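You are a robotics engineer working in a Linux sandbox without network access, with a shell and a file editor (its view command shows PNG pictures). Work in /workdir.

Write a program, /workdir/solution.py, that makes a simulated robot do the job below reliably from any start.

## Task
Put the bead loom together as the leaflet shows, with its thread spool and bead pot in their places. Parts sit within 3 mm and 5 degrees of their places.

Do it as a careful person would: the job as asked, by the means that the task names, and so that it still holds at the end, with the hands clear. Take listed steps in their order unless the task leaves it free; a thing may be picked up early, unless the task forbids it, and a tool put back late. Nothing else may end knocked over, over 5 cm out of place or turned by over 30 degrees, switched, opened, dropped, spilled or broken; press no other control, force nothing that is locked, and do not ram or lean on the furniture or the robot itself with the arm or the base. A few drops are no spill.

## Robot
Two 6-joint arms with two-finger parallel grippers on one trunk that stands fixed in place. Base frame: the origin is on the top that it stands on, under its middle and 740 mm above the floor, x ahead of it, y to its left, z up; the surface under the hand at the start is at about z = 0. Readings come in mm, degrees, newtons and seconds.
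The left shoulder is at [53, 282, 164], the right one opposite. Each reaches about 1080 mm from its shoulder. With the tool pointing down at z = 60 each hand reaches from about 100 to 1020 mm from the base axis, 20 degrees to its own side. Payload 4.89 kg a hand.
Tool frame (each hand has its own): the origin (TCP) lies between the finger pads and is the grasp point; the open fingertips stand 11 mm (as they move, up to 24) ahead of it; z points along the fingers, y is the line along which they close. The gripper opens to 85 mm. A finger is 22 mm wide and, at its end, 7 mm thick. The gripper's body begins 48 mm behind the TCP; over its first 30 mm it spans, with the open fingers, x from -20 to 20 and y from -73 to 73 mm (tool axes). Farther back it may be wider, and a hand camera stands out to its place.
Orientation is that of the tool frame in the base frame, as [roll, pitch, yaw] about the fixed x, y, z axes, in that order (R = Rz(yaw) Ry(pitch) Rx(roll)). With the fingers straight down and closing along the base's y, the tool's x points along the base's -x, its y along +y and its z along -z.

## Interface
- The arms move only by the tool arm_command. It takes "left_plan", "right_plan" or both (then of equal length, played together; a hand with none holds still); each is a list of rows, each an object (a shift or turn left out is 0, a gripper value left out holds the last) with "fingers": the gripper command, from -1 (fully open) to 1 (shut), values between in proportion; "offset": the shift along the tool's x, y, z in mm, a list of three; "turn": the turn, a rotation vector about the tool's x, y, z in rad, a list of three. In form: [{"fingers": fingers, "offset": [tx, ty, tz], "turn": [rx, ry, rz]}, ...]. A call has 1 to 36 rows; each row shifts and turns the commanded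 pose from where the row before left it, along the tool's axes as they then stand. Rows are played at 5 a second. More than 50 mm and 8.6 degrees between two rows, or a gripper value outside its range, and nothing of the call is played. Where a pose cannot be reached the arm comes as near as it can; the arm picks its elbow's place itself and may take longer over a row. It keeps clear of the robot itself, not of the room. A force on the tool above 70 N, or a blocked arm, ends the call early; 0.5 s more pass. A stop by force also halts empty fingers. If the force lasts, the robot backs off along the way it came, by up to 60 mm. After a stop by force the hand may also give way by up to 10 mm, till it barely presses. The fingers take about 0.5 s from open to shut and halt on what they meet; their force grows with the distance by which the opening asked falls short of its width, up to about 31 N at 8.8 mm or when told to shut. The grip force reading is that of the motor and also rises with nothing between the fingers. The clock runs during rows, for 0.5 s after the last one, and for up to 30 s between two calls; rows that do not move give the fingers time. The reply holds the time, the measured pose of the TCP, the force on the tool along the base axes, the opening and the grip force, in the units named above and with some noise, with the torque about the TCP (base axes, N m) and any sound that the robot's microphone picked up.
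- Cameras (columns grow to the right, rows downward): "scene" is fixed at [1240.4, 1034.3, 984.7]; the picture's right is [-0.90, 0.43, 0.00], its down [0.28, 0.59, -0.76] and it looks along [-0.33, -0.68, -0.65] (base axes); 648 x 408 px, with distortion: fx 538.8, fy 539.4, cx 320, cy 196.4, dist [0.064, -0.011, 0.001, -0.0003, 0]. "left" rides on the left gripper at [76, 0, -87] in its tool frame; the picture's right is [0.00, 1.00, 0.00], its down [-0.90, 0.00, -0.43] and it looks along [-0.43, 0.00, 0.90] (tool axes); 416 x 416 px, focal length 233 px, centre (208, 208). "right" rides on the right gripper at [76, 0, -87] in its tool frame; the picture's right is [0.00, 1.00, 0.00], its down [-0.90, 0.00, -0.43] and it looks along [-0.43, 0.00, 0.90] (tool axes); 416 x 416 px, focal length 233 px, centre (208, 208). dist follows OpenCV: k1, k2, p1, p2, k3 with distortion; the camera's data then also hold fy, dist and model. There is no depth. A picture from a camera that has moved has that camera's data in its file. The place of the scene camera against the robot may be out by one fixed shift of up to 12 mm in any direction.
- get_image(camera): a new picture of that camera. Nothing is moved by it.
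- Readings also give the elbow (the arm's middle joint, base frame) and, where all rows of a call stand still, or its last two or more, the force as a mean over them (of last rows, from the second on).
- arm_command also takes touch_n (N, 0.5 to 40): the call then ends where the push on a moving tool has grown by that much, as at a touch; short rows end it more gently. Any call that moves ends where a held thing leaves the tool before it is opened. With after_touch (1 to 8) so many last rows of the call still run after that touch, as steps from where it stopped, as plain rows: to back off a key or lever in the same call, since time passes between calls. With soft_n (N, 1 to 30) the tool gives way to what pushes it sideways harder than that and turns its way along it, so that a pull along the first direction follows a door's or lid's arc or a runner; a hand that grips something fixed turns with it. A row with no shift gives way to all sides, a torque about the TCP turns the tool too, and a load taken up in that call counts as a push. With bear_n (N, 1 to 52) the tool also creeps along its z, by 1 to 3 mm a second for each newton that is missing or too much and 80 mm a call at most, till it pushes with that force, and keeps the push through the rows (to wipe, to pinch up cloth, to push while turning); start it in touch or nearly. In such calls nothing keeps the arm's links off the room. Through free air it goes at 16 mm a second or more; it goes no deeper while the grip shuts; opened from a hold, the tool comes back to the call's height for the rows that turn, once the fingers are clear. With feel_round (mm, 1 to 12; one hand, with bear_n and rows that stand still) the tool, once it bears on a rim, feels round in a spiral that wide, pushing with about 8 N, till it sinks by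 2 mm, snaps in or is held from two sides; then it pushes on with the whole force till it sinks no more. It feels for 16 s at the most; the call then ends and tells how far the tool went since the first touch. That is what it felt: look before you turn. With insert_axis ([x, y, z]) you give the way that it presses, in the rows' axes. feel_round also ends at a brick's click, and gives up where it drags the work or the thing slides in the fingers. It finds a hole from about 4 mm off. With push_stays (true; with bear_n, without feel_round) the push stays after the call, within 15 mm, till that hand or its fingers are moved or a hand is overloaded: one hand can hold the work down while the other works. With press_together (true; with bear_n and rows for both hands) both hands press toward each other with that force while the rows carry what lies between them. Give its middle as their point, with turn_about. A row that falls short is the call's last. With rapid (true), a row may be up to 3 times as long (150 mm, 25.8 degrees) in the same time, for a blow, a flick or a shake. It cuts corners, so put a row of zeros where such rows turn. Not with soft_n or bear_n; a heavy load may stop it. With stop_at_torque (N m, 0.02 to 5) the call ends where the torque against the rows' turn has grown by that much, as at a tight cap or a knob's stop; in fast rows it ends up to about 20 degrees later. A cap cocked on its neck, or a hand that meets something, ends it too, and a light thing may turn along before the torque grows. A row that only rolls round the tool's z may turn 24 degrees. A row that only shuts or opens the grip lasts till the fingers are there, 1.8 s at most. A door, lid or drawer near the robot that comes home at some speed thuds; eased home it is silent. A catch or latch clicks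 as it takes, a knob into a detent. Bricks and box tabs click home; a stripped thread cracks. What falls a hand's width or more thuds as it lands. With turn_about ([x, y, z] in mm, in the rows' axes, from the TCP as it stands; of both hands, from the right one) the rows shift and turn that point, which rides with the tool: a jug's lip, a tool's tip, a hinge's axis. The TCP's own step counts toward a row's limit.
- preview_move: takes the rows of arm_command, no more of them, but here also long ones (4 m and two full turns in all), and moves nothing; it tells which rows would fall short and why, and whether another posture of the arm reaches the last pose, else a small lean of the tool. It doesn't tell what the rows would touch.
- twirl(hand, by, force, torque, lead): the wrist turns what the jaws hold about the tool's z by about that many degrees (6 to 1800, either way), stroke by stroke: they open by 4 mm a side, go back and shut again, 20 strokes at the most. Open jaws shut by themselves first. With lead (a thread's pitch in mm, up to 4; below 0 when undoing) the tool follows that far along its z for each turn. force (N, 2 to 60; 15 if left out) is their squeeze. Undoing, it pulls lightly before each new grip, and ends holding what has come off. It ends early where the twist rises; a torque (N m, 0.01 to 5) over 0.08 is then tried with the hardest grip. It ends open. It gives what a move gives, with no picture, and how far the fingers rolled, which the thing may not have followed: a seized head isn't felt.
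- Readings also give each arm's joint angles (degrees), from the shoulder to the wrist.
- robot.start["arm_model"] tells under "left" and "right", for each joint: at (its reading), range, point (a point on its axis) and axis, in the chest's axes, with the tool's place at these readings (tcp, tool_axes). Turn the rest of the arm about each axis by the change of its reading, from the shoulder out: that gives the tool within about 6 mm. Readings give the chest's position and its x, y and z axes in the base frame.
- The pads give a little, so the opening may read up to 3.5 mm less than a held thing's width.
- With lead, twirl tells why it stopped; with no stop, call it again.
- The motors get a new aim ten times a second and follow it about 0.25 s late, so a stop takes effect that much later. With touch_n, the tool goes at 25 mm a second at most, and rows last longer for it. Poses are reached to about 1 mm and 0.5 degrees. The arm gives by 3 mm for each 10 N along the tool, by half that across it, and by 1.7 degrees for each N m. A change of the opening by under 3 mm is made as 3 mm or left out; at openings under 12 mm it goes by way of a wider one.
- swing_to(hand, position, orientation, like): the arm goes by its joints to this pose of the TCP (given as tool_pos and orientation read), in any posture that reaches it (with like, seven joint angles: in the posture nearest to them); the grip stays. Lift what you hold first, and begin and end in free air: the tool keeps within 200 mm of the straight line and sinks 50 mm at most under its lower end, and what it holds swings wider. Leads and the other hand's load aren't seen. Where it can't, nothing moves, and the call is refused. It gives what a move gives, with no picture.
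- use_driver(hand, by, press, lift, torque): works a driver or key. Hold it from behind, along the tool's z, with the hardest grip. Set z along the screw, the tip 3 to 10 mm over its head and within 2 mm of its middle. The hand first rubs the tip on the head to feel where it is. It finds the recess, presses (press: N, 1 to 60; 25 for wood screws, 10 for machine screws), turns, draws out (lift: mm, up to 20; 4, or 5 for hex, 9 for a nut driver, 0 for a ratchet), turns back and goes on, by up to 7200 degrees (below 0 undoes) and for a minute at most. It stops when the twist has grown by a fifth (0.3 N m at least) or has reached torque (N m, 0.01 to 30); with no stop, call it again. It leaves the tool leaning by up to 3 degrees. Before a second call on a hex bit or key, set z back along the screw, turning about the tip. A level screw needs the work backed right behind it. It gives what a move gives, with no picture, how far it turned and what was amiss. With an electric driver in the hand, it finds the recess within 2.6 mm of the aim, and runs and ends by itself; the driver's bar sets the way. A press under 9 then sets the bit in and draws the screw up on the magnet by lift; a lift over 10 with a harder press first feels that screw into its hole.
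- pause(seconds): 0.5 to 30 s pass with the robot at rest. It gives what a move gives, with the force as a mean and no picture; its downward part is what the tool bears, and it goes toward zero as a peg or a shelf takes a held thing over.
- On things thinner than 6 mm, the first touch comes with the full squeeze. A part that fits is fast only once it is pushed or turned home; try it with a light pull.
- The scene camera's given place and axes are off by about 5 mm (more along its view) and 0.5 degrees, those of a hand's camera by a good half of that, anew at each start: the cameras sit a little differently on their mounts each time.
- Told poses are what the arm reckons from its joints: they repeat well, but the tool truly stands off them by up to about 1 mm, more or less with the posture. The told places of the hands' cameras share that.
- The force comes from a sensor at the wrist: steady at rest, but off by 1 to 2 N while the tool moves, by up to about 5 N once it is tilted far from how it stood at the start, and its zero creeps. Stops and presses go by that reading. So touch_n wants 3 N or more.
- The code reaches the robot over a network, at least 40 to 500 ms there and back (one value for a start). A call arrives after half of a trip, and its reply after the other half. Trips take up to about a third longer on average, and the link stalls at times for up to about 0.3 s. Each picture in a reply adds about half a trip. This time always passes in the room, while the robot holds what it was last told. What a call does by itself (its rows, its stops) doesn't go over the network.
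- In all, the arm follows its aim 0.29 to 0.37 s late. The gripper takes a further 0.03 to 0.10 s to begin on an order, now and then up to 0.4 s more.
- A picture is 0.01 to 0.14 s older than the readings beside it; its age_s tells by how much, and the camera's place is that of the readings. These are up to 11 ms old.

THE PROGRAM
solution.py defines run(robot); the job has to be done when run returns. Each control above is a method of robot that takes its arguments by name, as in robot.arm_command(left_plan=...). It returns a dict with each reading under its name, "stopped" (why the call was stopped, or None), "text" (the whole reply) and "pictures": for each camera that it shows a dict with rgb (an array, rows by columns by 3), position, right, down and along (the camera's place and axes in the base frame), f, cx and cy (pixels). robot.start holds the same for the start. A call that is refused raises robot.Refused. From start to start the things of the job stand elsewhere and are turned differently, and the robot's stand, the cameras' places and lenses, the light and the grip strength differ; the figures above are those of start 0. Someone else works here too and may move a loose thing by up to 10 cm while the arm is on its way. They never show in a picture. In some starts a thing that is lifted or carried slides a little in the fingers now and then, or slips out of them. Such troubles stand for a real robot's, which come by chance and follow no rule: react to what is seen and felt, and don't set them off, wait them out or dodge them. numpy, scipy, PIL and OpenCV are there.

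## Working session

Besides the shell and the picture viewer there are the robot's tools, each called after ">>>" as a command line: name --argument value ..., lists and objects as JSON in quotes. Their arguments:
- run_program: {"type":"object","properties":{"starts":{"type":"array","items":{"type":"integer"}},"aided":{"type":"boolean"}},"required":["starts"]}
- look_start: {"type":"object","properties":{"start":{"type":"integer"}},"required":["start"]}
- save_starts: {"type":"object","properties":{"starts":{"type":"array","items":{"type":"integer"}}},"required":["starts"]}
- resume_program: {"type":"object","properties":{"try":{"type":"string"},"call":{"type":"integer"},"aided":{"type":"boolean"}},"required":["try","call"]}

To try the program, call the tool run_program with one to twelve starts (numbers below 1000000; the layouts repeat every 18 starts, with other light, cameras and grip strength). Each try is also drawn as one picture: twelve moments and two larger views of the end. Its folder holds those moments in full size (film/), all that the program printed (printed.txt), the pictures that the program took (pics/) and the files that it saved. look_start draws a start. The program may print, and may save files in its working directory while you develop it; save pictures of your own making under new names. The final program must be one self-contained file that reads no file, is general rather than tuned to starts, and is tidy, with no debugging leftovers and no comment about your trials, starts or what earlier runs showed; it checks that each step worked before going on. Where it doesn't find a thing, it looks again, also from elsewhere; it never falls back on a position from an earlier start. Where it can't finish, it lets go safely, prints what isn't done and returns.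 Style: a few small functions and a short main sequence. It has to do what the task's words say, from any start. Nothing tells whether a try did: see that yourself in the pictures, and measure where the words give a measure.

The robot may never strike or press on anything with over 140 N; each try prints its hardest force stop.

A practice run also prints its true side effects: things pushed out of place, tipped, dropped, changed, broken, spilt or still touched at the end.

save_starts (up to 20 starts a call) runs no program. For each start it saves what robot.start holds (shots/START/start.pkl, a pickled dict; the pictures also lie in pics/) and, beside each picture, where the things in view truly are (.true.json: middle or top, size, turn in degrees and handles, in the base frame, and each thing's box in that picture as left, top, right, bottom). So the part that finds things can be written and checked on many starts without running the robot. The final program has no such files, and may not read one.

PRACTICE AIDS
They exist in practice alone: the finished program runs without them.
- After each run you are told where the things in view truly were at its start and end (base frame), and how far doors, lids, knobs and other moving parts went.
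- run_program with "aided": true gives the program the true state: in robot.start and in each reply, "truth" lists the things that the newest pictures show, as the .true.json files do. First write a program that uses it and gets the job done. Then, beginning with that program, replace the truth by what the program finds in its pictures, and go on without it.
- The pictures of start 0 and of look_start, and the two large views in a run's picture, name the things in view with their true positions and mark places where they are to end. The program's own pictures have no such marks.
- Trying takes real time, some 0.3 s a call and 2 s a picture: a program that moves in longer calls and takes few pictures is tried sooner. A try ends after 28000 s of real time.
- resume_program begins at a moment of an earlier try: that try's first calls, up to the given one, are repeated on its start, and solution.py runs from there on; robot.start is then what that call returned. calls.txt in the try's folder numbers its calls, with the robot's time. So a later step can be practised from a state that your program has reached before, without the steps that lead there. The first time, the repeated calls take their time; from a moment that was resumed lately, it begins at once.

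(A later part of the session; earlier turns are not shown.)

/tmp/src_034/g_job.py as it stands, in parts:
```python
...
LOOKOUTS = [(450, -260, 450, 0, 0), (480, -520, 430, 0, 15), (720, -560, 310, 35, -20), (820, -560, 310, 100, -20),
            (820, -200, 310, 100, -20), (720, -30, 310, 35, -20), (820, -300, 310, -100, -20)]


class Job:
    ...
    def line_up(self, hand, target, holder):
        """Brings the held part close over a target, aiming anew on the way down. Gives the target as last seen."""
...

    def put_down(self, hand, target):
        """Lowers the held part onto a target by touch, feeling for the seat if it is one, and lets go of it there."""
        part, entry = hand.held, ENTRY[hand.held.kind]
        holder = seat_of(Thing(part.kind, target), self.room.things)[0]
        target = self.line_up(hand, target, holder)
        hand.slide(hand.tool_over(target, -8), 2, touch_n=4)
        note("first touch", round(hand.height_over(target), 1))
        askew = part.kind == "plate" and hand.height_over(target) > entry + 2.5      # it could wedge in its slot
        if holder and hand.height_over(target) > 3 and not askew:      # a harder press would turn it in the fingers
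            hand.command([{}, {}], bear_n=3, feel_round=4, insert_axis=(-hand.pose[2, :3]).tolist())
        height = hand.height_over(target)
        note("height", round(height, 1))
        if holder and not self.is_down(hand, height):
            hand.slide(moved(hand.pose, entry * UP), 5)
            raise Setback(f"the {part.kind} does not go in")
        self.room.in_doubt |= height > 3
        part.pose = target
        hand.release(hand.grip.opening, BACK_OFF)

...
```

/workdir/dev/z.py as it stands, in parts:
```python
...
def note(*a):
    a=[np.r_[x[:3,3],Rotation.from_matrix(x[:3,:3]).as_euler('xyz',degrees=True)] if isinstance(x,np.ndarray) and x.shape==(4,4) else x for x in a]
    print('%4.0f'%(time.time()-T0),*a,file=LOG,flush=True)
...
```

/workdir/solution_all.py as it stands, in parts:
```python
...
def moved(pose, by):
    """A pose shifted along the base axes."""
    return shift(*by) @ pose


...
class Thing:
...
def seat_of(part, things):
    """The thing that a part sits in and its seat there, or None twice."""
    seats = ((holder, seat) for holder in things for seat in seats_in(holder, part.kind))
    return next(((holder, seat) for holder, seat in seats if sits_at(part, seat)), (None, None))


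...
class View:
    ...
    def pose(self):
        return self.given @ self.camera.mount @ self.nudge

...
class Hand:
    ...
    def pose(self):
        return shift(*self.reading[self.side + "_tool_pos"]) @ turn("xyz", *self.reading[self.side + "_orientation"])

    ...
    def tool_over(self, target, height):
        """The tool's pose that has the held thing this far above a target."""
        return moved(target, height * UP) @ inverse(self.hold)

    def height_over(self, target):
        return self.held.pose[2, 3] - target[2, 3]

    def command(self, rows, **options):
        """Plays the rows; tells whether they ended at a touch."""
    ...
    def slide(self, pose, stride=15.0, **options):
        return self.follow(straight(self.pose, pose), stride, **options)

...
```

```bash
cd /workdir; cat src/e_plan.py src/e_tactics.py
```

```text
# ---------------------------------------------------------------- keeping clear

LINKS = ((8, 56, 60), (4, 60, 60), (16, 62, 45), (4, 43, 43), (2, 43, 43), (4, 43, 43), (2, 43, 43), (4, 43, 43))
BALL_LINK, BALL_SHARE, BALL_RADIUS = map(np.array, zip(*[
    (link, share, first + share * (last - first))
    for link, (count, first, last) in enumerate(LINKS) for share in np.linspace(0, 1, count)]))
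BODY_BALLS = balls_of(PALM + CAMERA_HOUSINGS)
TIGHT = np.array([0.8, 8.0, 10.0])       # the least clearance for the fingers, the hand's body and the arm
ROOMY = np.array([5.0, 22.0, 35.0])
IN_TRANSIT = np.array([25.0, 25.0, 30.0])


@lru_cache(None)
def finger_balls(gap):
    """The corners of the fingertips, then balls that fill the fingers."""
    tips = [(x, side * (gap / 2 + y), tip_ahead(gap), 0) for x in (-11, 0, 11) for y in (0, 7) for side in (-1, 1)]
    return np.vstack([tips, balls_of(finger_solids(gap))])


def ball_clearance(poses, balls, things):
    return (distances(carry(poses, balls[:, :3]), things, 26 + balls[:, 3].max()) - balls[:, 3]).min(-1)


def arm_clearance(side, joints, things):
    corners = arm_at(side, joints)[1]
    first, last = corners[..., BALL_LINK, :], corners[..., BALL_LINK + 1, :]
    return (distances(first + BALL_SHARE[:, None] * (last - first), things, 100) - BALL_RADIUS).min(-1)


def clearances(side, joints, balls, things):
    """The room left round these balls (the fingers and what they hold), the hand's body and the arm."""
    tools = arm_at(side, joints)[0]
    return np.stack([ball_clearance(tools, balls, things), ball_clearance(tools, BODY_BALLS, things),
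                     arm_clearance(side, joints, things)], -1)


def crowding(room_left, which):
    """What it costs to come this near to things with the fingers (0), the hand's body (1) or the arm (2)."""
    lack = np.maximum(ROOMY[which] - room_left, 0) / (ROOMY - TIGHT)[which]
    return np.where(lack > 1, np.inf, 3 * lack ** 2)


def joint_line(start, end):
    return np.linspace(start, end, int(np.abs(end - start)[:5].max() / 1.2 + abs(end - start)[5] / 8) + 2)


def find_route(side, start, end, balls, things):
    """Joint angles to pass through from start to end without touching anything, or None."""
    needs = np.minimum(IN_TRANSIT, clearances(side, np.array([start, end]), balls, things) - 2)
    if needs[1].min() < -4:
        return None

    def is_free(a, b, need):
        line = joint_line(a, b)
        arm_is_free = (arm_clearance(side, line, things) > need[2]).all()
        return arm_is_free and (clearances(side, line, balls, things) > need).all()

    if is_free(start, end, needs.min(0)):
        return [end]
    chance = np.random.default_rng(0)
    exits = [[], []]
    for attempt in range(150):
        for which, joints in enumerate((start, end)):
            rise = np.array([0, -1, 0, -1, 0, 0]) * (4 + 4 * (attempt % 8))
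            via = joints + rise + chance.normal(size=6) * [4, 3, 10, 12, 8, 0] * min(attempt // 8, 6) / 3
            via = via.clip(JOINT_LOW, JOINT_HIGH)
            if not is_free(joints, via, needs[which]):
                continue
            exits[which].append(via)
            for other in exits[1 - which][::-1][:4]:
                if is_free(via, other, IN_TRANSIT):
                    return [via, other][::1 - 2 * which] + [end]
    return None


# ---------------------------------------------------------------- choosing grips

BACK_OFF = 55.0
# How deep each part goes into its seat, and how far it may slide in the fingers and still be seated straight.
ENTRY = {"plate": 12.0, "spool": 32.0, "pot": 8.0, "roller": 18.0, "bar": 14.0}
MOST_SLIP = {"plate": 20.0, "spool": 25.0, "pot": 16.0, "roller": 3.0, "bar": 3.0}
LOWEST_RIM = 8.0
RISE = {kind: depth + 24 for kind, depth in ENTRY.items()}


@dataclass
class Grip:
    tool: np.ndarray       # the tool's pose in the part's frame
    width: float
    opening: float
    cost: float


def grip_at(frame, pad, width, opening, cost):
    """A grip with the tool turned as frame is, and the fingertips this far past frame's origin."""
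    return Grip(frame @ shift(0, 0, pad - tip_ahead(width)), width, opening, cost)


def face_grips():
    """A plate taken by its two faces."""
    spots = ((8, 48, 0), (0, 42, 0.2), (15, 55, 0.3), (0, 34, 0.5), (16, 63, 1), (-14, 36, 1))
    return [grip_at(shift(x, 0, z) @ turn("zy", flip, tilt) @ DOWN, 11, 12, opening, cost + extra)
            for flip, tilt, (x, z, cost), (opening, extra)
            in product((0, 180), range(-120, 121, 10), spots, ((26, 0), (20, 0.7)))]


def edge_grips():
    """A plate taken by its two sides, or by its foot and its low shoulder."""
    spans = [(shift(0, 0, z), 60) for z in (44, 28, 13)] + [(shift(-13, 0, 27.5) @ turn("y", 90), 55)]
    grips = []
    for (middle, width), flip, tilt in product(spans, (0, 180), range(-160, 161, 10)):
        slant = np.radians(tilt)
        flush = 9 * abs(np.sin(slant)) + 11 * abs(np.cos(slant))      # leaves the fingertips level with its middle
        for (back, cost), (spare, extra) in product(((0, 2.5), (flush - 4, 3.5), (flush - 1, 6)), ((14, 0), (7, 1.5))):
            frame = middle @ shift(0, -np.sign(tilt) * back, 0) @ turn("z", -90) @ turn("zy", flip, tilt) @ DOWN
            grips.append(grip_at(frame, 9, width, width + spare, cost + extra))
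    return grips


def rod_grips(diameter):
    grips = []
    for roll, along, depth in product(range(-40, 41, 10), (0, -14, 14, -27, 27), (3, 4, 5, 7, 10)):
        slant = np.radians(abs(roll))
        frame = shift(0, 0, along) @ turn("y", 90 + roll)
        pad = (depth - 11 * np.sin(slant)) / np.cos(slant)
        cost = 16 / depth ** 1.3 + abs(along / 16) ** 3 + 4 * slant ** 2
        grips += [grip_at(frame, pad, diameter, diameter + spare, cost + extra) for spare, extra in ((14, 0), (7, 1))]
    return grips


def drum_grips(diameter, height, spots):
    """The spool or the pot taken round its side, or by its two ends when it has fallen over."""
    ways = [(shift(0, 0, z) @ turn("y", tilt), 10, diameter, cost)
            for (z, cost), tilt in product(spots, range(-180, 180, 10))]
    ways += [(shift(0, 0, height / 2) @ turn("x", angle), 6, height, 1) for angle in (-90, 90)]
    return [grip_at(frame @ DOWN, pad, width, width + spare, cost + extra)
            for (frame, pad, width, cost), (spare, extra) in product(ways, ((16, 0), (8, 1)))]


def usable(kind, grips):
    """The grips in which nothing but the pads touches the part."""
    def room_left(grip):
        balls = np.vstack([finger_balls(grip.opening), BODY_BALLS])
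        return min((solid.distance(carry(grip.tool, balls[:, :3])) - balls[:, 3]).min() for solid in SHAPES[kind])

    return [grip for grip in grips if room_left(grip) > 2.5]


def spins(step):
    return [turn("z", angle) for angle in np.arange(0, 360, step)]


GRIPS = {kind: usable(kind, grips) for kind, grips in {
    "plate": face_grips() + edge_grips(), "roller": rod_grips(22), "bar": rod_grips(12),
    "spool": drum_grips(32, 38, ((22, 0), (30, 0.5))),
    "pot": drum_grips(40, 35, ((26, 0), (31, 0.5), (17, 2)))}.items()}
ROD_SYMMETRIES = np.array([spin @ turn("x", flip) for spin in spins(5) for flip in (0, 180)])
SYMMETRIES = {"plate": np.eye(4)[None], "roller": ROD_SYMMETRIES, "bar": ROD_SYMMETRIES,
              "spool": np.array([spin @ flip for spin in spins(15) for flip in (np.eye(4), shift(0, 0, 38) @ DOWN)]),
              "pot": np.array(spins(15))}


@dataclass
class Transfer:
    """How one arm moves a part: the grip, and the part's pose where it is taken and where it is set down."""
    part: Thing
    side: str
    grip: Grip
    source: np.ndarray
    target: np.ndarray
    cost: float

    @property
    def tools(self):
        return [self.source @ self.grip.tool, self.target @ self.grip.tool]


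class GripCosts:
    """What each grip costs at one pose of a part, for each way that the part can be turned into itself."""

    def __init__(self, side, kind, grips, pose, things, failed=()):
        self.side, self.things, self.grips = side, things, grips
        self.poses = pose @ SYMMETRIES[kind]
        tools = self.poses[None] @ np.array([grip.tool for grip in self.grips])[:, None]
        self.stations = np.stack([tools, tools @ shift(0, 0, -BACK_OFF), shift(0, 0, RISE[kind]) @ tools], 2)
        tilt = np.degrees(np.arccos(np.clip(-tools[..., 2, 2], -1, 1)))
        tips = np.array([finger_balls(grip.opening)[:12, :3].T for grip in grips])
        lowest = (tools[..., 2, :3] @ tips).min(-1) + tools[..., 2, 3]
        likely = (tilt < 75) & (lowest > TIGHT[0])
        self.joints = np.full(tilt.shape + (3, 6), np.nan)
        self.joints[likely] = joints_for(side, self.stations[likely])
        stretch = np.maximum(30 - self.joints[..., 2].min(-1), 0) / 16
        self.costs = np.where(np.isfinite(stretch), (tilt / 28) ** 2 + stretch ** 2, np.inf)
        for tool in (tool for transfer in failed if transfer.side == side for tool in transfer.tools):
            self.costs += 2 * np.exp(-(((tools - tool) / [0.4, 0.4, 0.4, 30]) ** 2).sum((2, 3)))
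        self.known = np.isinf(self.costs)

    def work_out(self, totals):
        """Adds the cost of crowding for the most promising grips that still lack it."""
        totals = np.where(self.known, np.inf, totals)
        batch = np.argsort(totals, None)[:min(200, np.isfinite(totals).sum())]
        grip, way = np.unravel_index(batch, totals.shape)
        costs = crowding(arm_clearance(self.side, self.joints[grip, way], self.things).min(1), 2)
        costs += crowding(ball_clearance(self.stations[grip, way], BODY_BALLS, self.things).min(1), 1)
        openings = np.array([self.grips[index].opening for index in grip])
        for opening in set(openings[np.isfinite(costs)]):
            at = np.isfinite(costs) & (openings == opening)
            stations = self.stations[grip[at], way[at]]
            costs[at] += crowding(ball_clearance(stations, finger_balls(opening), self.things).min(1), 0)
        self.costs[grip, way] += costs
        self.known[grip, way] = True


def join(part, source, target, limit):
    """The cheapest transfer that one grip allows between two poses, or None."""
    own = np.array([grip.cost for grip in source.grips])
    while True:
        floors = own + source.costs.min(1) + target.costs.min(1)
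        best = floors.argmin()
        if not floors[best] < limit:
            return None
        first, second = source.costs[best].argmin(), target.costs[best].argmin()
        if not source.known[best, first]:
            source.work_out(source.costs + (own + target.costs.min(1))[:, None])
        elif not target.known[best, second]:
            target.work_out(target.costs + (own + source.costs.min(1))[:, None])
        else:
            poses = source.poses[first], target.poses[second]
            return Transfer(part, source.side, source.grips[best], *poses, floors[best])


def can_take(part, things):
    """Whether either arm has any grip on a part where it lies."""
    others = [thing for thing in things if thing is not part]
    sources = (GripCosts(side, part.kind, GRIPS[part.kind], part.pose, others) for side in SIDES)
    return any(join(part, source, source, np.inf) for source in sources)


def headroom(kind, pose, things):
    """The room that these things leave for lowering a part to a pose, or for lifting it from there."""
    lifts = np.array([shift(0, 0, height) for height in (3, ENTRY[kind], RISE[kind])])
    return ball_clearance(lifts @ pose, balls_of(SHAPES[kind]), things).min()


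def uppermost(part, things):
    """A seated part that holds this one down, or else the part itself."""
    seated = [other for other in things if other is not part and seat_of(other, things)[0]]
    return next((other for other in seated if headroom(part.kind, part.pose, [other]) < -1), part)


def plan_transfer(part, targets, things, failed, limit):
    """The cheapest way for either arm to take a part to one of the targets for less than limit, or None.

    Ways that are like the failed ones cost more.
    """
    others = [thing for thing in things if thing is not part]
    loose = [other for other in others if other.kind in PLACES and not seat_of(other, others)[0]]
    best, targets = None, [pose for pose in targets if headroom(part.kind, pose, loose) > 1]
    for side in SIDES:
        source = GripCosts(side, part.kind, GRIPS[part.kind], part.pose, others, failed)
        for pose in targets if source.costs.min() < limit else ():
            target = GripCosts(side, part.kind, GRIPS[part.kind], pose, others, failed)
            best = join(part, source, target, best.cost if best else limit) or best
    return best


def plan_set_down(side, part, grip, targets, things):
    """The pose at one of the targets in which a held part is set down most easily and nearest by, or None."""
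    best, limit = None, np.inf
    for target in targets:
        there = GripCosts(side, part.kind, [grip], target, [thing for thing in things if thing is not part])
        there.work_out(there.costs)
        costs = there.costs[0] + np.linalg.norm(there.poses - part.pose, axis=1) @ [0.5, 0, 0, 0.005]
        if costs.min() < limit:
            best, limit = there.poses[costs.argmin()], costs.min()
    return best


# ---------------------------------------------------------------- choosing the next move

@dataclass
class Move:
    """A transfer, the shoves that have to come before it, and what it costs with all that must follow."""
    transfer: Transfer
    shoves: list
    cost: float


def cheapest(moves):
    return min(moves, key=lambda move: move.cost, default=None)


def changed(options, gone, added=()):
    """The same clearings without some things and with others."""
    return [(shoves, [thing for thing in things if thing not in gone] + list(added)) for shoves, things in options]


def ways_in(part, options):
    """The clearings in which a hand can take a part."""
    return (option for option in options if can_take(part, option[1]))


def blockers(part, things, options):
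    """The fewest other parts that have to go before a hand can take a part; none if that would not help."""
    gone = [other for other in things if other.kind in PLACES and other is not part]
    if not any(ways_in(part, changed(options, gone))):
        return []
    for other in sorted(gone, key=lambda other: -np.linalg.norm(other.middle - part.middle)):
        fewer = [each for each in gone if each is not other]
        if any(ways_in(part, changed(options, fewer))):
            gone = fewer
    return gone


class Planner:
    """Chooses moves. The options that it weighs are clearings of the leaflets."""

    def __init__(self, room):
        self.room, self.chance = room, np.random.default_rng(0)
        self.failed = []           # transfers that did not work out
        self.hemmed_in = None      # a part for which others have to make way

    def direct(self, parts, targets, options):
        """The cheapest move of one of the parts to one of the targets, or None."""
        best = None
        for (shoves, things), part in product(options, parts):
            extra = SHOVE_COST * len(shoves)
            transfer = plan_transfer(part, targets, things, self.failed, (best.cost if best else 30) - extra)
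            if transfer:
                best = Move(transfer, shoves, transfer.cost + extra)
        return best

    def stopovers(self, part, upright, count):
        """Poses in which a part could be set down on the table, at random."""
        room, attitudes = self.room, ATTITUDES[part.kind][:1 if upright else None]
        free = room.top if room.ground is None else room.top & room.ground
        clearance = np.minimum(ground_clearance(room.besides(part)), ndimage.distance_transform_edt(free) * CELL)
        spots = CELLS[(clearance > BOUNDS[part.kind].half.max() + 25) & (np.abs(CELLS[..., 0] - 780) < 130)]
        for spot in self.chance.permutation(spots)[:count]:
            yield shift(*spot) @ turn("z", self.chance.uniform(0, 360)) @ self.chance.choice(attitudes)

    def ways_out(self, part, options, upright=False, tries=60):
        """Moves that set a part down on the open table."""
        options = list(ways_in(part, options))
        return filter(None, (self.direct([part], [pose], options) for pose in self.stopovers(part, upright, tries)))

    def detours(self, part, seats, options, stops):
        """Moves that set a part down where other grips get it to a seat, with so many stops in all."""
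        for move in self.ways_out(part, options):
            later = Thing(part.kind, move.transfer.target)
            then = changed(options, [part], [later])
            if stops > 1:
                onward = next(self.detours(later, seats, then, stops - 1), None)
            else:
                onward = self.direct([later], seats, then)
            if onward:
                yield replace(move, cost=move.cost + onward.cost)

    def rescue(self, part, options):
        """The next move in getting a hemmed-in part out into the open: that of a part in its way, or its own."""
        things = self.room.things
        firsts = [uppermost(other, things) for other in blockers(part, things, options)] or [part]
        moves = [cheapest(islice(self.ways_out(first, options, first is not part, 300), 8)) for first in firsts]
        return cheapest(moves) if all(moves) else None

    def choices(self, parts, seats, options):
        """The best move of each sort towards seating one of the parts, or None; the sort to prefer comes first.

        Stray parts go before those in the stand, as each part that is seated leaves less room to get at them.
        """
        if self.hemmed_in in self.room.things:
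            yield self.rescue(self.hemmed_in, options)
        racked = [part for part in parts if seat_of(part, self.room.things)[0]]
        for group in ([part for part in parts if part not in racked], racked):
            yield self.direct(group, seats, options)
            for stops in (1, 2):
                yield cheapest(move for part in group for move in islice(self.detours(part, seats, options, stops), 5))
            for part in group:
                if not any(self.ways_out(part, options)):
                    self.hemmed_in = part
                    yield self.rescue(part, options)
```

```bash
cd /workdir; cat > dev/rods.py <<'E'
import re,glob,numpy as np
n=0
for f in sorted(glob.glob('/workdir/runs/*/log.txt')):
    L=open(f).read().split('\n'); kind=None; last=None; aud=''
    for i,l in enumerate(L):
        if 'PLAN' in l:
            m=re.search(r"PLAN (\w+) \('(\w+)'",l); kind=m[1] if m else None
            if m and m[2] not in('left','right'): kind=m[2]
        if 'AUDIT aiming' in l: aud=l
        if 'first touch' in l[:20] and kind in('roller','bar'):
            n+=1
            h=float(l.split()[-1])
            if h>1.5:
                def pos(s):
                    m=re.search(r"\} \[\s*([-\d. ]+)\]",s); return np.array(list(map(float,m[1].split()))) if m else None
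                a=pos(L[i-1]); b=pos(L[i+1]) if 'feel_round' in L[i+1] else None
                print(f.split('/')[-2],kind,h,a,None if b is None else (b-a).round(1),L[i+2][:20] if b is not None else '',aud[18:90])
print(n)
E
python3 dev/rods.py
```

```text
019_start73 roller 2.1 [780.3 175.   81. ] None  roller:-0.3,1.7,0.6/0.2 base:1.2,1.0,0.0/0.2 MISSING ['roller']
019_start74 bar 10.0 [862.5 103.6 113. ] [2.8 1.  0.1]  457 height 10.1 bar:-2.4,-0.9,-0.6/0.2 base:-0.5,-1.6,0.0/0.1
020_start76 bar 1.8 [ 872.3 -103.1  104.8] None  bar:0.9,-0.3,1.1/0.3 base:1.1,-0.3,0.0/-0.0
021_start80 roller 7.7 [1008.6  -29.1   79.6] [ 2.3 -0.2 -6.9] 1464 height 0.9 roller:-0.5,1.3,-0.0/0.2 base:-1.2,1.2,0.0/-0.2
021_start83 bar 6.4 [ 801.2 -188.6  111.7] [-0.2  1.  -6.9] 1718 height -0.4 bar:2.1,0.9,-1.1/-0.0 base:0.2,-1.2,0.0/0.0
022_start84 roller 18.3 [806.7 196.   91.6] [ 4.4 -0.7 -7.2]  552 height 11.2 roller:2.4,-0.6,0.9/0.1 base:-0.8,-0.4,0.0/0.1
022_start84 roller 17.4 [807.7 189.7  90.9] [ -0.9   1.9 -17.5]  676 height -0.0 roller:-0.2,-0.2,-0.0/-0.4 base:-0.9,-0.3,0.0/0.7
022_start87 roller 1.8 [ 735.8 -153.3   75.5] None  roller:0.4,-0.5,0.6/-0.8 base:-0.9,-0.7,0.0/0.1
022_start88 bar 11.3 [823.5 -73.  113.8] [-7.2 -3.5 -5.5]  648 height 5.8 bar:-1.4,-1.6,0.2/0.4 base:1.4,-1.5,0.0/-0.3
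022_start96 roller 10.8 [843.2  52.6  89.5] [ 4.1  3.7 -8.4]  702 height 2.1 roller:2.8,-0.1,0.6/-0.2 base:0.5,0.1,0.0/-0.4
023_start100 roller 17.9 [ 791.7 -124.9   93.3] [ -1.7   2.7 -10.6] 1068 height 7.3 roller:-2.1,0.3,0.1/0.0 base:0.0,-1.9,0.0/-0.3
023_start101 bar 8.7 [ 799.1 -188.3  114. ] [-2.9 -0.5 -9.5] 1469 height 0.5 bar:1.8,0.2,-0.0/-2.3 base:0.0,-0.0,0.0/-0.2
023_start103 roller 16.5 [969.5 -84.3  88.8] [ -0.2   3.4 -17.3] 1356 height -0.8 roller:-0.6,1.2,-1.3/0.3 base:-1.4,-1.4,0.0/0.2
023_start103 bar 11.6 [760.2 -98.3 114.5] [-1.7  6.   0.2] 1409 height 11.8 bar:-0.0,1.9,0.3/-0.2 base:0.3,-2.3,0.0/0.2
023_start104 bar 10.9 [757.4 126.  113.9] [-0.9 -2.5 -0.7] 1212 height 10.2 bar:-0.4,-0.7,0.5/0.5 base:1.8,1.9,0.0/-0.1
023_start105 roller 19.0 [ 733.4 -158.9   92.2] [ 5.2 -2.  -1.6] 1648 height 17.4 roller:1.0,-0.6,0.3/-1.0 base:-1.0,1.0,0.0/-0.1
023_start105 roller 3.1 [658.3 -61.7  33.4] None  roller:-0.1,0.9,-0.3/-0.8
023_start105 roller 17.6 [910.2  39.5  92.2] [-1.6 -4.7 -0.7] 1802 height 16.9 roller:0.6,-0.2,0.4/-0.2 base:-2.0,2.0,0.0/-0.3
023_start105 roller 17.4 [912.8  17.7  91.3] [ 0.1 -0.2 -9.4] 1918 height 7.9 roller:0.7,-0.6,0.5/-0.5 base:-1.2,0.9,0.0/-0.4
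023_start107 roller 1.7 [918.7 126.7  76.5] None  roller:2.5,-0.5,1.9/-0.2 base:0.8,-0.1,0.0/-0.3
023_start109 roller 17.4 [766.8 -79.1  87.7] [-3.1  1.7 -9.2] 1571 height 8.2 roller:-2.0,0.8,-0.6/-0.2 base:1.5,0.6,0.0/-0.2
023_start109 bar 1.9 [763.4 -47.7 106.4] None  bar:-0.3,0.6,1.2/0.0 base:1.6,1.2,0.0/-0.3
027_start204 roller 2.4 [ 810.4 -200.2   79.7] None  roller:-0.0,0.0,2.1/-0.2 base:1.5,0.3,0.0/-0.1
027_start205 bar 1.6 [ 834.6 -175.8  103.3] None  bar:1.9,-0.1,1.6/0.2 base:1.4,-1.1,0.0/0.5
029_start212 bar 1.8 [759.1 121.5 104.8] None  bar:0.8,0.6,1.7/0.3 base:0.9,-0.3,0.0/-0.2
250
```

```bash
cd /workdir; cat dev/build.sh; cat runs/034_start224/printed.txt; cat dev/undo.py | head -40; grep -n "def moved" -A6 src/a_geo.py; cat src/d_wroom.py; awk '{if (NR>1 && $2-p>8) print prevline " -> " $0; p=$2; prevline=$0}' runs/034_start224/calls.txt
```

```text
#!/bin/bash
# build.sh dev|final
cd /workdir
if [ "$1" = dev ]; then cat src/*.py dev/z.py > solution.py
else cat src/*.py | grep -v -E '^\s*(note|audit)\(' > solution.py; fi
python3 -c "import ast;ast.parse(open('/workdir/solution.py').read())"; wc -l solution.py
Setback: the base is not where it should be.
Not done: 2 x plate not in place; 1 x roller not in place; 2 x bar not in place

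_assemble=Job.assemble; TODO=['bar','roller','spool','pot','plate']; ON=[]
def assemble(self):
    if not ON and _assemble(self): return True
    ON.append(1)
    if not TODO: return _assemble(self)
    kind=TODO[0]; seated=[p for p in self.room.riders(self.room.all('base')[0]) if p.kind==kind]
    if len(seated)<STOCK[kind]: TODO.pop(0); return True
    part=min(seated,key=lambda p:p.middle[0]+p.middle[1]); first=uppermost(part,self.room.things)
    move=cheapest(islice(self.planner.ways_out(first,clearings(self.room,self.homes),True,300),8))
    note('==== PLAN OUT',kind,first.kind,move and (move.cost,move.transfer.side,len(move.shoves)))
    if not move: TODO.pop(0)
    elif move.shoves: self.shove(move.shoves[0])
    else: self.transfer(move.transfer)
    return True
Job.assemble=assemble
75:def moved(pose, by):
76-    """A pose shifted along the base axes."""
77-    return shift(*by) @ pose
78-
79-
80-def grounded(pose):
81-    """A pose stood upright on the table."""


# ---------------------------------------------------------------- what is where

class Room:
    """What is known of the table and the things on it."""

    def __init__(self):
        self.things = []
        self.top = self.ground = None      # the cells that lie on the table, and those that are open ground
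        self.in_doubt = True

    def all(self, kind):
        return [thing for thing in self.things if thing.kind == kind]

    def besides(self, *left_out):
        return [thing for thing in self.things if thing not in left_out]

    def missing(self):
        return [kind for kind, count in STOCK.items() if len(self.all(kind)) < count]

    def riders(self, holder):
        """The parts that sit in a thing."""
        return [part for part in self.things if seat_of(part, [holder])[0]]

    def open_work(self):
        """The first kind of part in the leaflet's order that isn't all in place: its loose parts and empty seats."""
        for base, kind in product(self.all("base"), PLACES):
            seated = self.riders(base)
            if empty := free_seats(kind, [base], seated):
                return [part for part in self.all(kind) if part not in seated], empty
        return [], []

    def recheck(self, thing, views, anywhere=False):
        """Brings a thing and its riders up to date, seeking it anywhere if asked to. Tells whether it was found."""
        group = [thing] + self.riders(thing)
        model = replace(thing, parts=[Thing(part.kind, inverse(thing.pose) @ part.pose) for part in group[1:]])
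        others = self.besides(*group)
        flat = thing.kind not in PLACES or abs(corners_of(thing.solids())[:, 2].min()) < 0.3
        spread = in_seat(thing.kind) if seat_of(thing, others)[0] else ON_TABLE if flat else propped_up(thing.kind)
        merit, pose = locate(model, views, others, spread)
        if anywhere and merit < (CERTAIN if thing.kind in PLACES else LIKELY):
            merit, pose = find(model, views, others, self.top, (merit, pose))
        if merit < FOUND:
            return False
        motion = pose @ inverse(thing.pose)
        for member in group:
            member.pose = motion @ member.pose
        self.settle(thing)
        return True

    def settle(self, part):
        """Takes a part that is about in a seat to be exactly in it."""
        holder, seat = seat_of(part, self.things)
        if holder:
            part.pose = seat

    def discover(self, kind, views):
        """Adds a thing of this kind, and with the stand its plates. Tells whether there was one."""
        loads = [[Thing("plate", place) for place in RACK[:4]]] if kind == "stand" and not self.all("plate") else []
        for parts in loads + [[]]:
            merit, pose = find(Thing(kind, np.eye(4), parts), views, self.things, self.top)
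            if merit > FOUND:
                self.things += [Thing(kind, pose)] + [Thing(part.kind, pose @ part.pose) for part in parts]
                self.settle(self.things[-1])
                return True
        return False

    def take_stock(self, views):
        """Checks all that is known against views of the whole table, and finds what is missing."""
        if self.top is None:
            self.top = table_top(views)
        for kind, count in STOCK.items():
            for thing in self.all(kind):
                if not self.recheck(thing, views, anywhere=True) and kind in PLACES:
                    self.things.remove(thing)
            while len(self.all(kind)) < count and self.discover(kind, views):
                pass
            if kind == "base" and self.ground is None:
                fit({base: ON_TABLE for base in self.all(kind)}, views, self.things, calibrate=True)
        if self.ground is None and len(self.all("leaflet")) == STOCK["leaflet"]:
            fit({thing: ON_TABLE for thing in self.things if thing.kind in ("base", "rest", "leaflet")},
                views, self.things, calibrate=True)
            self.ground = open_ground(views, self.things, self.top)
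        self.in_doubt = False
31 61.2 s get_image -> 32 92.8 s arm_command
67 177.5 s arm_command -> 68 196.7 s arm_command
71 201.2 s get_image -> 72 209.7 s arm_command
78 225.1 s arm_command -> 79 243.2 s arm_command
113 325.0 s arm_command -> 114 345.4 s arm_command
117 352.6 s arm_command -> 118 360.7 s arm_command
153 433.6 s arm_command -> 154 446.5 s arm_command
157 451.5 s get_image -> 158 461.2 s arm_command
166 480.0 s arm_command -> 167 488.2 s arm_command
199 554.6 s get_image -> 200 565.8 s arm_command
206 582.8 s arm_command -> 207 608.5 s arm_command
228 662.1 s arm_command -> 229 671.4 s arm_command
264 739.3 s get_image -> 265 771.0 s arm_command
270 784.5 s arm_command -> 271 796.3 s arm_command
281 822.4 s arm_command -> 282 838.1 s arm_command
316 910.4 s get_image -> 317 945.1 s arm_command
317 945.1 s arm_command -> 318 976.4 s arm_command
346 1032.1 s get_image -> 347 1050.9 s arm_command
347 1050.9 s arm_command -> 348 1082.2 s arm_command
376 1139.1 s get_image -> 377 1165.4 s arm_command
```

```bash
cd /workdir; python3 - <<'E'
p='src/g_job.py'; s=open(p).read()
old=s[s.index("    def put_down(self, hand, target):"):s.index("        height = hand.height_over(target)\n        note(\"height\"")]
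new='''    def probe(self, hand, target, holder):
        """Lowers the held rod beside where it has stopped, going on from where it sinks deeper, till it drops in."""
        least, offsets, clear = hand.height_over(target), list(PROBES), ENTRY[hand.held.kind] + 3
        while least > 3 and offsets:
            beside = moved(target, holder.pose[:3, :2] @ offsets.pop(0))
            hand.slide(moved(hand.pose, (clear - hand.height_over(target)) * UP), 4)
            hand.slide(hand.tool_over(beside, clear), 3)
            hand.slide(hand.tool_over(beside, -8), 2, touch_n=4)
            note("  probe", len(offsets), round(hand.height_over(beside), 1))
            if hand.height_over(beside) < least - 1.2:
                target, least, offsets = beside, hand.height_over(beside), list(PROBES)

    def put_down(self, hand, target):
        """Lowers the held part onto a target by touch, feeling for the seat if it is one, and lets go of it there."""
        part, entry = hand.held, ENTRY[hand.held.kind]
        holder = seat_of(Thing(part.kind, target), self.room.things)[0]
        target = self.line_up(hand, target, holder)
        hand.slide(hand.tool_over(target, -8), 2, touch_n=4)
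        note("first touch", round(hand.height_over(target), 1))
        askew = part.kind == "plate" and hand.height_over(target) > entry + 2.5      # it could wedge in its slot
        if holder and part.kind in RODS:      # a rod that is dragged over the plates tips them
            self.probe(hand, target, holder)
        elif holder and hand.height_over(target) > 3 and not askew:      # a harder press would turn it in the fingers
            hand.command([{}, {}], bear_n=3, feel_round=4, insert_axis=(-hand.pose[2, :3]).tolist())
'''
s=s.replace(old,new)
s=s.replace("(820, -300, 310, -100, -20)]\n","(820, -300, 310, -100, -20)]\nPROBES = [(1.7, 0), (-1.7, 0), (0, 2), (0, -2), (3.4, 0), (-3.4, 0), (0, 4), (0, -4)]\n")
open(p,'w').write(s)
E
dev/build.sh dev
```

```text
1950 solution.py
```

>>> resume_program --try "034_start224" --call 231 --aided true

```text
start 224: the program ran to its end; ended at 2139 s after 525 calls; force stops 0; side effects: jc leaflet was pushed out of place; picture: runs/037_start224/film.png
truly, at the start (base frame, mm): loom base middle [896.0, -28.0, 26.0], turned 176.0 degrees; notched side plate middle [903.0, -289.0, 46.0], turned 15.0 degrees; notched side plate middle [891.0, -244.0, 46.0], turned 15.0 degrees; notched side plate middle [879.0, -200.0, 46.0], turned 15.0 degrees; notched side plate middle [867.0, -156.0, 46.0], turned 15.0 degrees; wooden roller middle [769.0, 248.0, 11.0], turned -132.0 degrees; steel warp bar middle [871.0, 480.0, 6.0], turned -32.0 degrees; wooden roller middle [970.0, 482.0, 11.0], turned -144.0 degrees; steel warp bar middle [712.0, 374.0, 6.0], turned 4.0 degrees; purple thread spool middle [863.0, -413.0, 19.0], turned 34.0 degrees; orange bead pot middle [825.0, 375.0, 18.0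], turned -79.0 degrees; leaflet middle [554.0, 285.0, 133.0], turned -90.0 degrees; jump ring wire spool middle [400.0, -670.0, 75.0], turned 180.0 degrees; green gemstone middle [308.0, 374.0, 12.0], turned -90.0 degrees; blue gemstone middle [308.0, 267.0, 13.0], turned -90.0 degrees; jar lid middle [500.0, -890.0, 128.0], turned 180.0 degrees
truly, at the end (base frame, mm): loom base middle [784.0, -286.0, 26.0], turned 75.0 degrees; notched side plate middle [854.0, -189.0, 49.0], turned 75.0 degrees; notched side plate middle [772.0, -167.0, 49.0], turned 75.0 degrees; notched side plate middle [715.0, -384.0, 49.0], turned -105.0 degrees; notched side plate middle [796.0, -405.0, 49.0], turned -104.0 degrees; wooden roller middle [817.0, -164.0, 56.0], turned 75.0 degrees; steel warp bar middle [809.0, -194.0, 83.0], turned -105.0 degrees; wooden roller middle [753.0, -409.0, 56.0], turned -105.0 degrees; steel warp bar middle [760.0, -378.0, 83.0], turned 75.0 degrees; purple thread spool middle [775.0, -320.0, 39.0], turned -83.0 degrees; orange bead pot middle [794.0, -251.0, 30.0], turned 70.0 degrees; leaflet middle [400.0, 605.0, 133.0], turned 20.0 degrees; jump ring wire spool middle [400.0, -670.0, 75.0], turned 180.0 degrees
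Setback: the plate does not go in.
Setback: the plate does not go in.
Not done: 1 x leaflet not in place
```

```bash
cd /workdir; python3 dev/lg.py 037_start224 v | cut -c1-260
```

```text
===== 037_start224 
107 [survey plate:-0.0,-1.0,-3.0/-0.4t7 plate:0.1,-0.6,-3.0/-0.4t7 MISSING ['roller']]
167 [survey plate:-2.7,-0.7,-3.0/-0.0t7 plate:-2.0,-0.4,-3.0/-0.0t7 MISSING ['roller']]
277 [survey plate:-0.3,-0.8,0.2/-1.8t7 plate:0.2,-0.5,0.1/-1.3t7 MISSING ['roller']]
279 PLAN plate ('plate', 'left', ( +shove0 [grip plate:-4.4,-1.0,-3.0/-0.3t7!! MISSING ['roller']]
292 PLAN plate ('plate', 'right',  +shove1 [pinch leaflet:0.6,-1.7,0.0/0.4 MISSING ['roller']] [shoved leaflet:2.0,-1.1,0.0/0.4 MISSING ['roller']]
318 PLAN plate ('plate', 'right',  +shove0 [grip plate:-0.5,-0.8,5.2/-0.6t7!! MISSING ['roller']]
323 PLAN plate ('plate', 'right',  +shove0 [grip plate:-3.6,0.1,9.8/1.5t7!! MISSING ['roller']] [aiming plate:-3.4,0.0,9.5/0.5t11!! base:0.5,0.6,0.0/0.0 MISSING ['roller']] [aiming plate:-3.7,-0.6,9.9/-0.1t11!! base:1.5,4.2,0.0/-1.1 MISSING ['roller']] h25.9 [
407 [survey plate:-0.0,0.0,-0.4/-0.5t26 roller:-0.5,-0.7,2.7/-19.7!!]
410 PLAN plate ('plate', 'right',  +shove0 [grip plate:-0.3,-1.8,1.1/0.7t26] [aiming plate:0.6,-0.7,1.8/0.1t2 base:-0.3,0.1,0.0/-0.1] [aiming plate:1.7,-0.7,0.8/-0.1 base:-0.4,0.9,0.0/-0.1] h30.0 [aiming plate:1.3,-1.1,2.1/0.3t4] [aiming plate:0.9,-0.9,1.5/-0.
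518 [survey plate:-0.8,0.9,-0.0/74.5t90!! roller:1.0,0.7,-0.4/7.6!!]
530 PLAN plate ('plate', 'right',  +shove0 [grip plate:0.7,1.0,-0.0/74.3t90!!] [aiming plate:-0.5,-0.2,-0.2/-66.2t90!!] [aiming plate:-0.6,0.3,-0.4/-70.5t90!!] h-0.1 [released plate:0.4,0.9,0.0/98.7t90!!]
574 PLAN plate ('plate', 'right',  +shove0 [grip plate:0.5,1.2,0.0/98.9t90!!] [aiming plate:-0.9,-0.7,0.5/-147.7t90!!] [aiming plate:-0.3,-0.4,0.4/74.1t89!!] h0.7 [released plate:-0.2,-0.2,0.0/0.1t90]
598 PLAN plate ('plate', 'right',  +shove0 [grip plate:-2.2,-0.5,0.0/0.1t90] [aiming plate:0.4,0.1,4.2/-0.3 base:0.7,-0.3,-0.0/-0.5] [aiming plate:0.7,0.1,3.6/0.1 base:0.8,-0.1,-0.0/-0.6] f14.0 h4.1 [released plate:0.6,-0.4,-0.0/0.2]
689 [survey ]
694 PLAN roller ('roller', 'right' +shove0 [grip roller:-0.7,0.7,-0.5/-0.1] [aiming roller:-1.4,-0.2,0.5/0.2 base:-0.7,0.3,-0.0/0.2] [aiming roller:-1.0,0.1,-0.1/0.3 base:-0.4,0.3,0.0/0.2] h0.1 [released roller:-1.8,0.8,-0.0/0.3]
730 PLAN bar ('bar', 'left', (7.4) +shove1 [pinch leaflet:-0.9,-2.0,0.0/0.4] [shoved leaflet:-0.9,-2.4,0.0/-0.6]
756 PLAN bar ('bar', 'left', (4.9) +shove0 [grip bar:-0.1,-0.2,0.0/-0.1] [aiming bar:0.3,-1.5,0.2/0.2 base:-0.5,-1.5,0.0/0.2] [aiming bar:-0.0,-1.5,0.5/0.3 base:-0.2,-1.5,0.0/0.2] h0.8 [released bar:-1.0,-1.2,-0.5/0.2]
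781 PLAN bar ('bar', 'left', (10.8 +shove0 [grip bar:-1.2,-2.3,0.0/-0.4] [aiming bar:0.4,-0.4,0.0/-0.1 base:-1.5,-0.2,0.0/1.3] [aiming bar:0.2,-0.5,0.6/-0.6 base:-2.2,-0.6,0.0/1.6] h0.7 [released bar:-0.8,-1.4,-0.5/0.3] [pinch leaflet:-0.9,-2.4,0.0/-0.6] [shov
866 [survey ] [pinch leaflet:0.6,-1.5,0.0/-0.4] [shoved leaflet:0.6,0.5,0.0/0.6]
924 [survey ]
992 [survey ] <1000 END>
```

View /workdir/runs/037_start224/film.png

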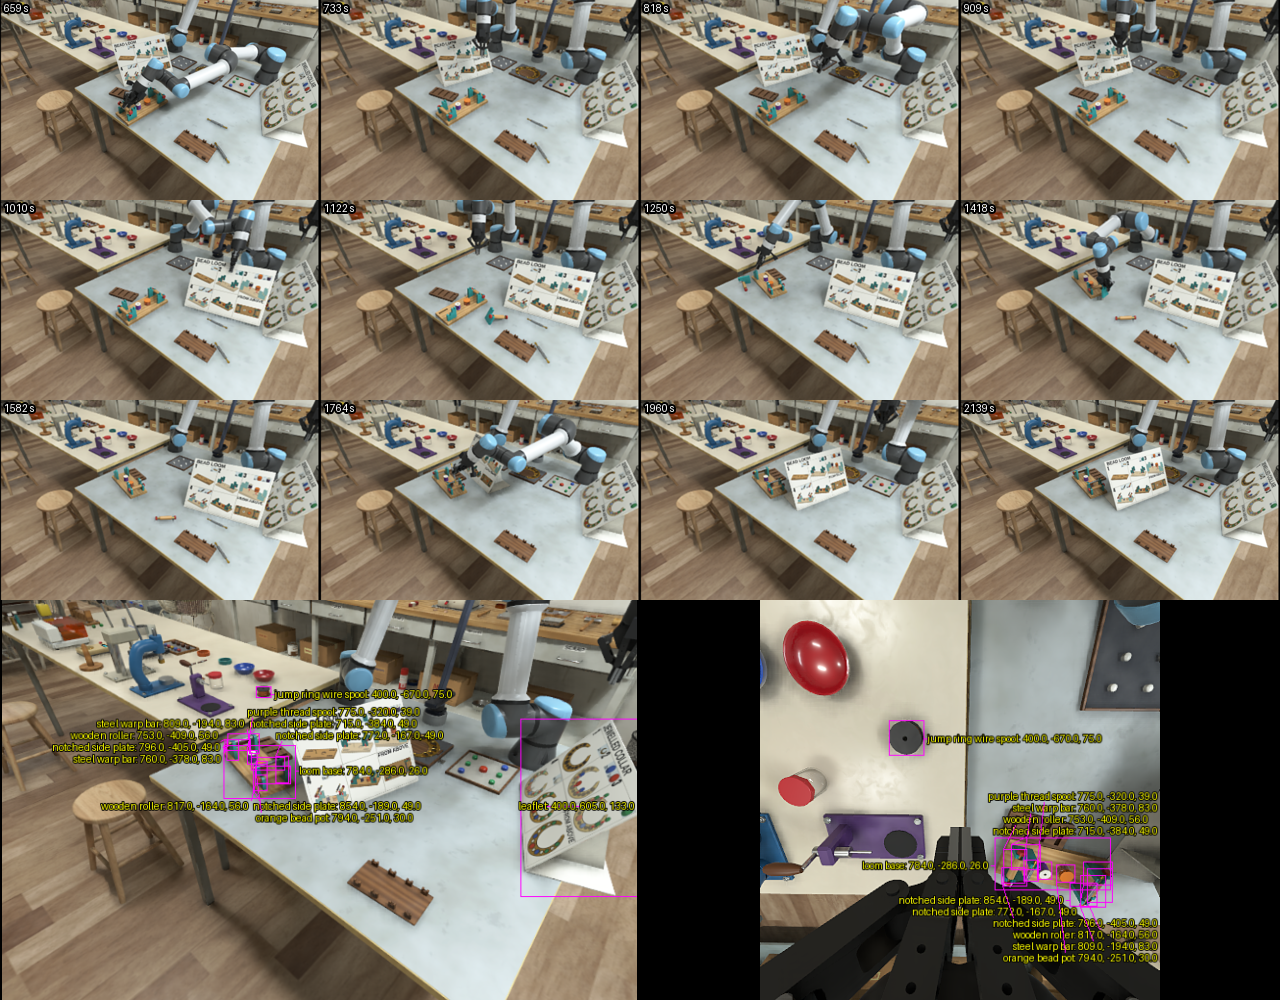

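```bash
cd /workdir; awk '$1>=318 && $1<=440' runs/037_start224/log.txt | grep -v " shot " | cut -c1-210 | head -90
```

```text
 318 ==== PLAN plate ('plate', 'right', np.float64(2.4), array([1007.2,  -78.5,   11.1]), array([1002.9,  -78.6,    8. ]), [array([ 0.5, -0.1, -0.9]), array([ 0.5, -0. , -0.9])], []) False
 319 right 1021.9 2 {} [482.9 297.2 315.1] 26.0 [0.1, 0.0, -1.5] 
 320 right 1026.5 18 {} [964.  -74.7 115.9] 26.0 [0.0, -0.3, -1.2] 
 320     fit plate [1004.6  -78.7   53.4] 0.9 [0.3]
 320     fit plate [1004.6  -78.7   53.4] 0.9 [0.3]
 320     fit plate [1006.5  -78.8   57.2] 0.9 [0.3]
 320     fit plate [1006.   -76.9   55.8] 0.92 [0.3]
 320   locate plate 0.99 [1012.3  -80.7   16.7    1.9    8.3  174.4]
 320 AUDIT before grip plate:-0.5,-0.8,5.2/-0.6t7!! MISSING ['roller']
 323 ==== PLAN plate ('plate', 'right', np.float64(3.0), array([1012.3,  -80.7,   16.7]), array([1002.9,  -78.6,    8. ]), [array([ 0.6, -0.1, -0.8]), array([ 0.5, -0. , -0.9])], []) False
 324 right 1031.3 2 {} [963.9 -74.4 115.9] 26.0 [0.0, -0.1, -1.4] 
 326 right 1037.6 27 {} [955.3 -71.1 116.7] 26.0 [0.1, -0.8, -1.4] 
 326     fit plate [1005.2  -78.6   57.8] 0.67 [0.2]
 326     fit plate [1005.2  -78.6   57.8] 0.67 [0.2]
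 326     fit plate [1005.1  -77.9   58.6] 0.53 [0.3]
 326     fit plate [1012.6  -77.    43.4] 0.3 [0.3]
 326     fit plate [1006.3  -79.    55.3] 0.7 [0.2]
 326     fit plate [1003.4  -77.9   61.8] 0.76 [0.2]
 326   locate plate 0.86 [1006.5  -80.6   21.     3.5    4.5  176.5]
 326 AUDIT before grip plate:-3.6,0.1,9.8/1.5t7!! MISSING ['roller']
 327 right 1040.2 5 {} [962.2 -72.1 116.5] 26.0 [-0.2, -0.3, -1.4] 
 328 right 1043.7 13 {'touch_n': 4} [987.4 -75.9  79.1] 26.0 [-0.1, -0.5, -1.0] 
 329 right 1045.2 2 {} [987.1 -75.6  79.1] 12.3 [-0.8, 1.5, -1.1] 
 331 right 1048.2 10 {} [987.7 -76.3 115.5] 12.0 [-0.3, -0.5, -2.3] 
 333 right 1050.1 5 {} [988.5 -76.7 103.5] 12.0 [0.3, -0.5, -1.6] 
 334 right 1051.4 2 {'touch_n': 4} [987.9 -77.6 103.2] 12.0 [0.3, -0.3, -1.6] 
 334     fit plate [1002.7  -77.6   84.5] 0.37 [0.2]
 334     fit base [897.5 -27.4  26. ] 0.65 [0.]
 334     fit base [897.5 -27.4  26. ] 0.65 [0.]
 334     fit base [896.2 -46.2  26. ] 0.23 [0.1]
 335     fit base [923.4 -29.8  26. ] 0.14 [0.1]
 335     fit base [873.1 -30.3  26. ] 0.34 [-0.1]
 335   locate base 0.67 [897.5 -27.4   0.    0.    0.  175. ]
 335 AUDIT aiming plate:-3.4,0.0,9.5/0.5t11!! base:0.5,0.6,0.0/0.0 MISSING ['roller']
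 336 right 1054.3 7 {'touch_n': 4} [989.5 -78.2  92.5] 12.0 [-0.3, -1.5, -1.6] stopped in row 6 (right hand): the force on the tool changed by as much as was asked; the commanded pose now l
 337     fit plate [1004.4  -78.3   73.9] 0.38 [0.2]
 337     fit base [898.5 -23.8  26. ] 0.56 [0.1]
 337     fit base [898.5 -23.8  26. ] 0.56 [0.1]
 337     fit base [897.5 -20.9  26. ] 0.26 [0.]
 338     fit base [925.7 -30.6  26. ] 0.14 [-0.1]
 338     fit base [873.3 -28.8  26. ] 0.28 [-0.1]
 338   locate base 0.6 [898.5 -23.8   0.    0.    0.  173.9]
 338 AUDIT aiming plate:-3.7,-0.6,9.9/-0.1t11!! base:1.5,4.2,0.0/-1.1 MISSING ['roller']
 340 right 1057.7 6 {} [990.3 -76.4  93.6] 12.0 [-1.4, -3.9, 0.3] 
 341 right 1059.3 20 {'touch_n': 4} [990.7 -76.1  93.6] 12.0 [-0.7, -3.1, -1.4] stopped in row 4 (right hand): the force on the tool changed by as much as was asked; the commanded pose now l
 341 first touch 25.9
 341 height 25.9
 343 right 1061.4 6 {} [991.2 -75.  105.3] 12.0 [0.0, -0.3, -1.9] 
 345 right 1064.1 9 {} [991.2 -75.3 130. ] 12.0 [0.0, -0.4, -2.2] 
 345 ==== ASIDE [ 870.  165.    0.    0.    0. -139.]
 347 right 1066.6 7 {} [966.5 -82.  238.5] 12.0 [0.1, -0.3, -2.5] 
 352 right 1074.7 61 {} [907.5  63.5 182.3] 12.0 [0.3, -0.5, -1.6] 
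 357 right 1080.6 61 {} [851.9 151.6 148.8] 12.0 [0.5, 0.1, -1.4] 
 358 right 1082.5 5 {} [859.  155.5  95.6] 12.0 [0.4, 0.1, -1.3] 
 358 right 1083.9 2 {'touch_n': 4} [858.8 155.3  96. ] 12.0 [0.2, 0.0, -1.4] 
 359     fit plate [869.3 165.8  77.4] 0.45 [0.1]
 359 AUDIT aiming plate:-1.9,-3.1,9.4/-0.4t11!! MISSING ['roller']
 360 right 1086.6 7 {'touch_n': 4} [858.9 155.2  76.9] 12.0 [0.5, 0.0, -1.2] 
 361     fit plate [869.1 166.   58.2] 0.43 [0.1]
 361 AUDIT aiming plate:-2.0,-3.1,10.2/0.1t11!! MISSING ['roller']
 361 right 1088.4 2 {} [858.9 155.2  76.6] 12.0 [0.5, 0.1, -1.4] 
 362 right 1090.3 16 {'touch_n': 4} [859.2 155.3  74. ] 12.0 [0.8, 0.3, 0.3] stopped in row 6 (right hand): the force on the tool changed by as much as was asked; the commanded pose now l
 362 first touch 14.4
 362 height 14.4
 363 right 1091.9 2 {} [859.2 155.4  74. ] 26.3 [0.4, 0.1, -0.5] 
 364 right 1094.7 9 {} [838.  137.2 121.3] 26.3 [0.6, 0.4, -1.1] 
 364 SETBACK the plate does not go in
 364 right 1096.2 2 {} [838.  137.3 121.3] 38.4 [0.7, 0.6, -1.1] 
 365 right 1099.0 9 {} [817.3 119.6 169.8] 38.4 [0.6, 0.3, -1.6] 
 366 right 1101.1 2 {} [817.3 119.7 169.6] 0.0 [0.2, 0.3, -1.6] 
 367 right 1106.6 23 {} [ 431.4 -273.6  448.4] 0.0 [0.6, 0.3, 0.0] 
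 368 right 1109.5 8 {} [ 473.5 -482.3  429.7] 0.0 [0.5, 0.9, 0.2] 
 370 right 1113.1 11 {} [ 744.2 -597.6  309.6] 0.0 [0.1, 0.1, -0.2] 
 371 right 1117.6 16 {} [ 832.4 -203.3  309.9] 0.0 [0.4, -0.2, 0.3] 
 373 right 1121.9 14 {} [724.4 -60.9 310.5] 0.0 [0.7, -0.1, -0.6] 
 375 right 1127.4 21 {} [ 800.  -254.3  310. ] 0.0 [0.2, 0.0, -0.4] 
 376 right 1132.4 18 {} [ 399.4 -557.6  450.5] 0.0 [0.7, 0.2, 0.5] 
 377 left 1134.0 2 {} [398.4 560.1 447.5] 0.0 [-0.3, 0.1, -0.6] 
 378 left 1137.1 11 {} [455.8 244.3 450.2] 0.0 [-0.4, 0.6, 0.4] 
 379 left 1140.4 10 {} [472.5 537.6 430.6] 0.0 [-0.8, 0.6, 1.8] 
 381 left 1143.8 10 {} [715.6 522.4 309.8] 0.0 [0.7, -0.6, -0.1] 
 382 left 1146.9 9 {} [837.6 578.  309.3] 0.0 [0.3, 1.2, 0.5] 
 384 left 1150.7 12 {} [814.1 195.9 309.1] 0.0 [0.6, 1.0, 0.2] 
 385 left 1154.0 10 {} [733.8  -5.3 310.9] 0.0 [2.1, 0.8, -0.7] 
 387 left 1159.4 20 {} [848.4 265.9 309.9] 0.0 [-0.8, -0.1, -0.4] 
 389     fit base [897.  -28.2  26. ] 0.9 [0.3]
 389   locate base 1.06 [897.  -28.2   0.    0.    0.  175.1]
 389     fit leaflet [398.4 604.8 124.1] 0.91 [0.2]
 389   locate leaflet 1.01 [398.2 605.4   0.    0.    0.   19.8]
 390     fit leaflet [559.8 321.6 124.1] 0.82 [0.1]
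```

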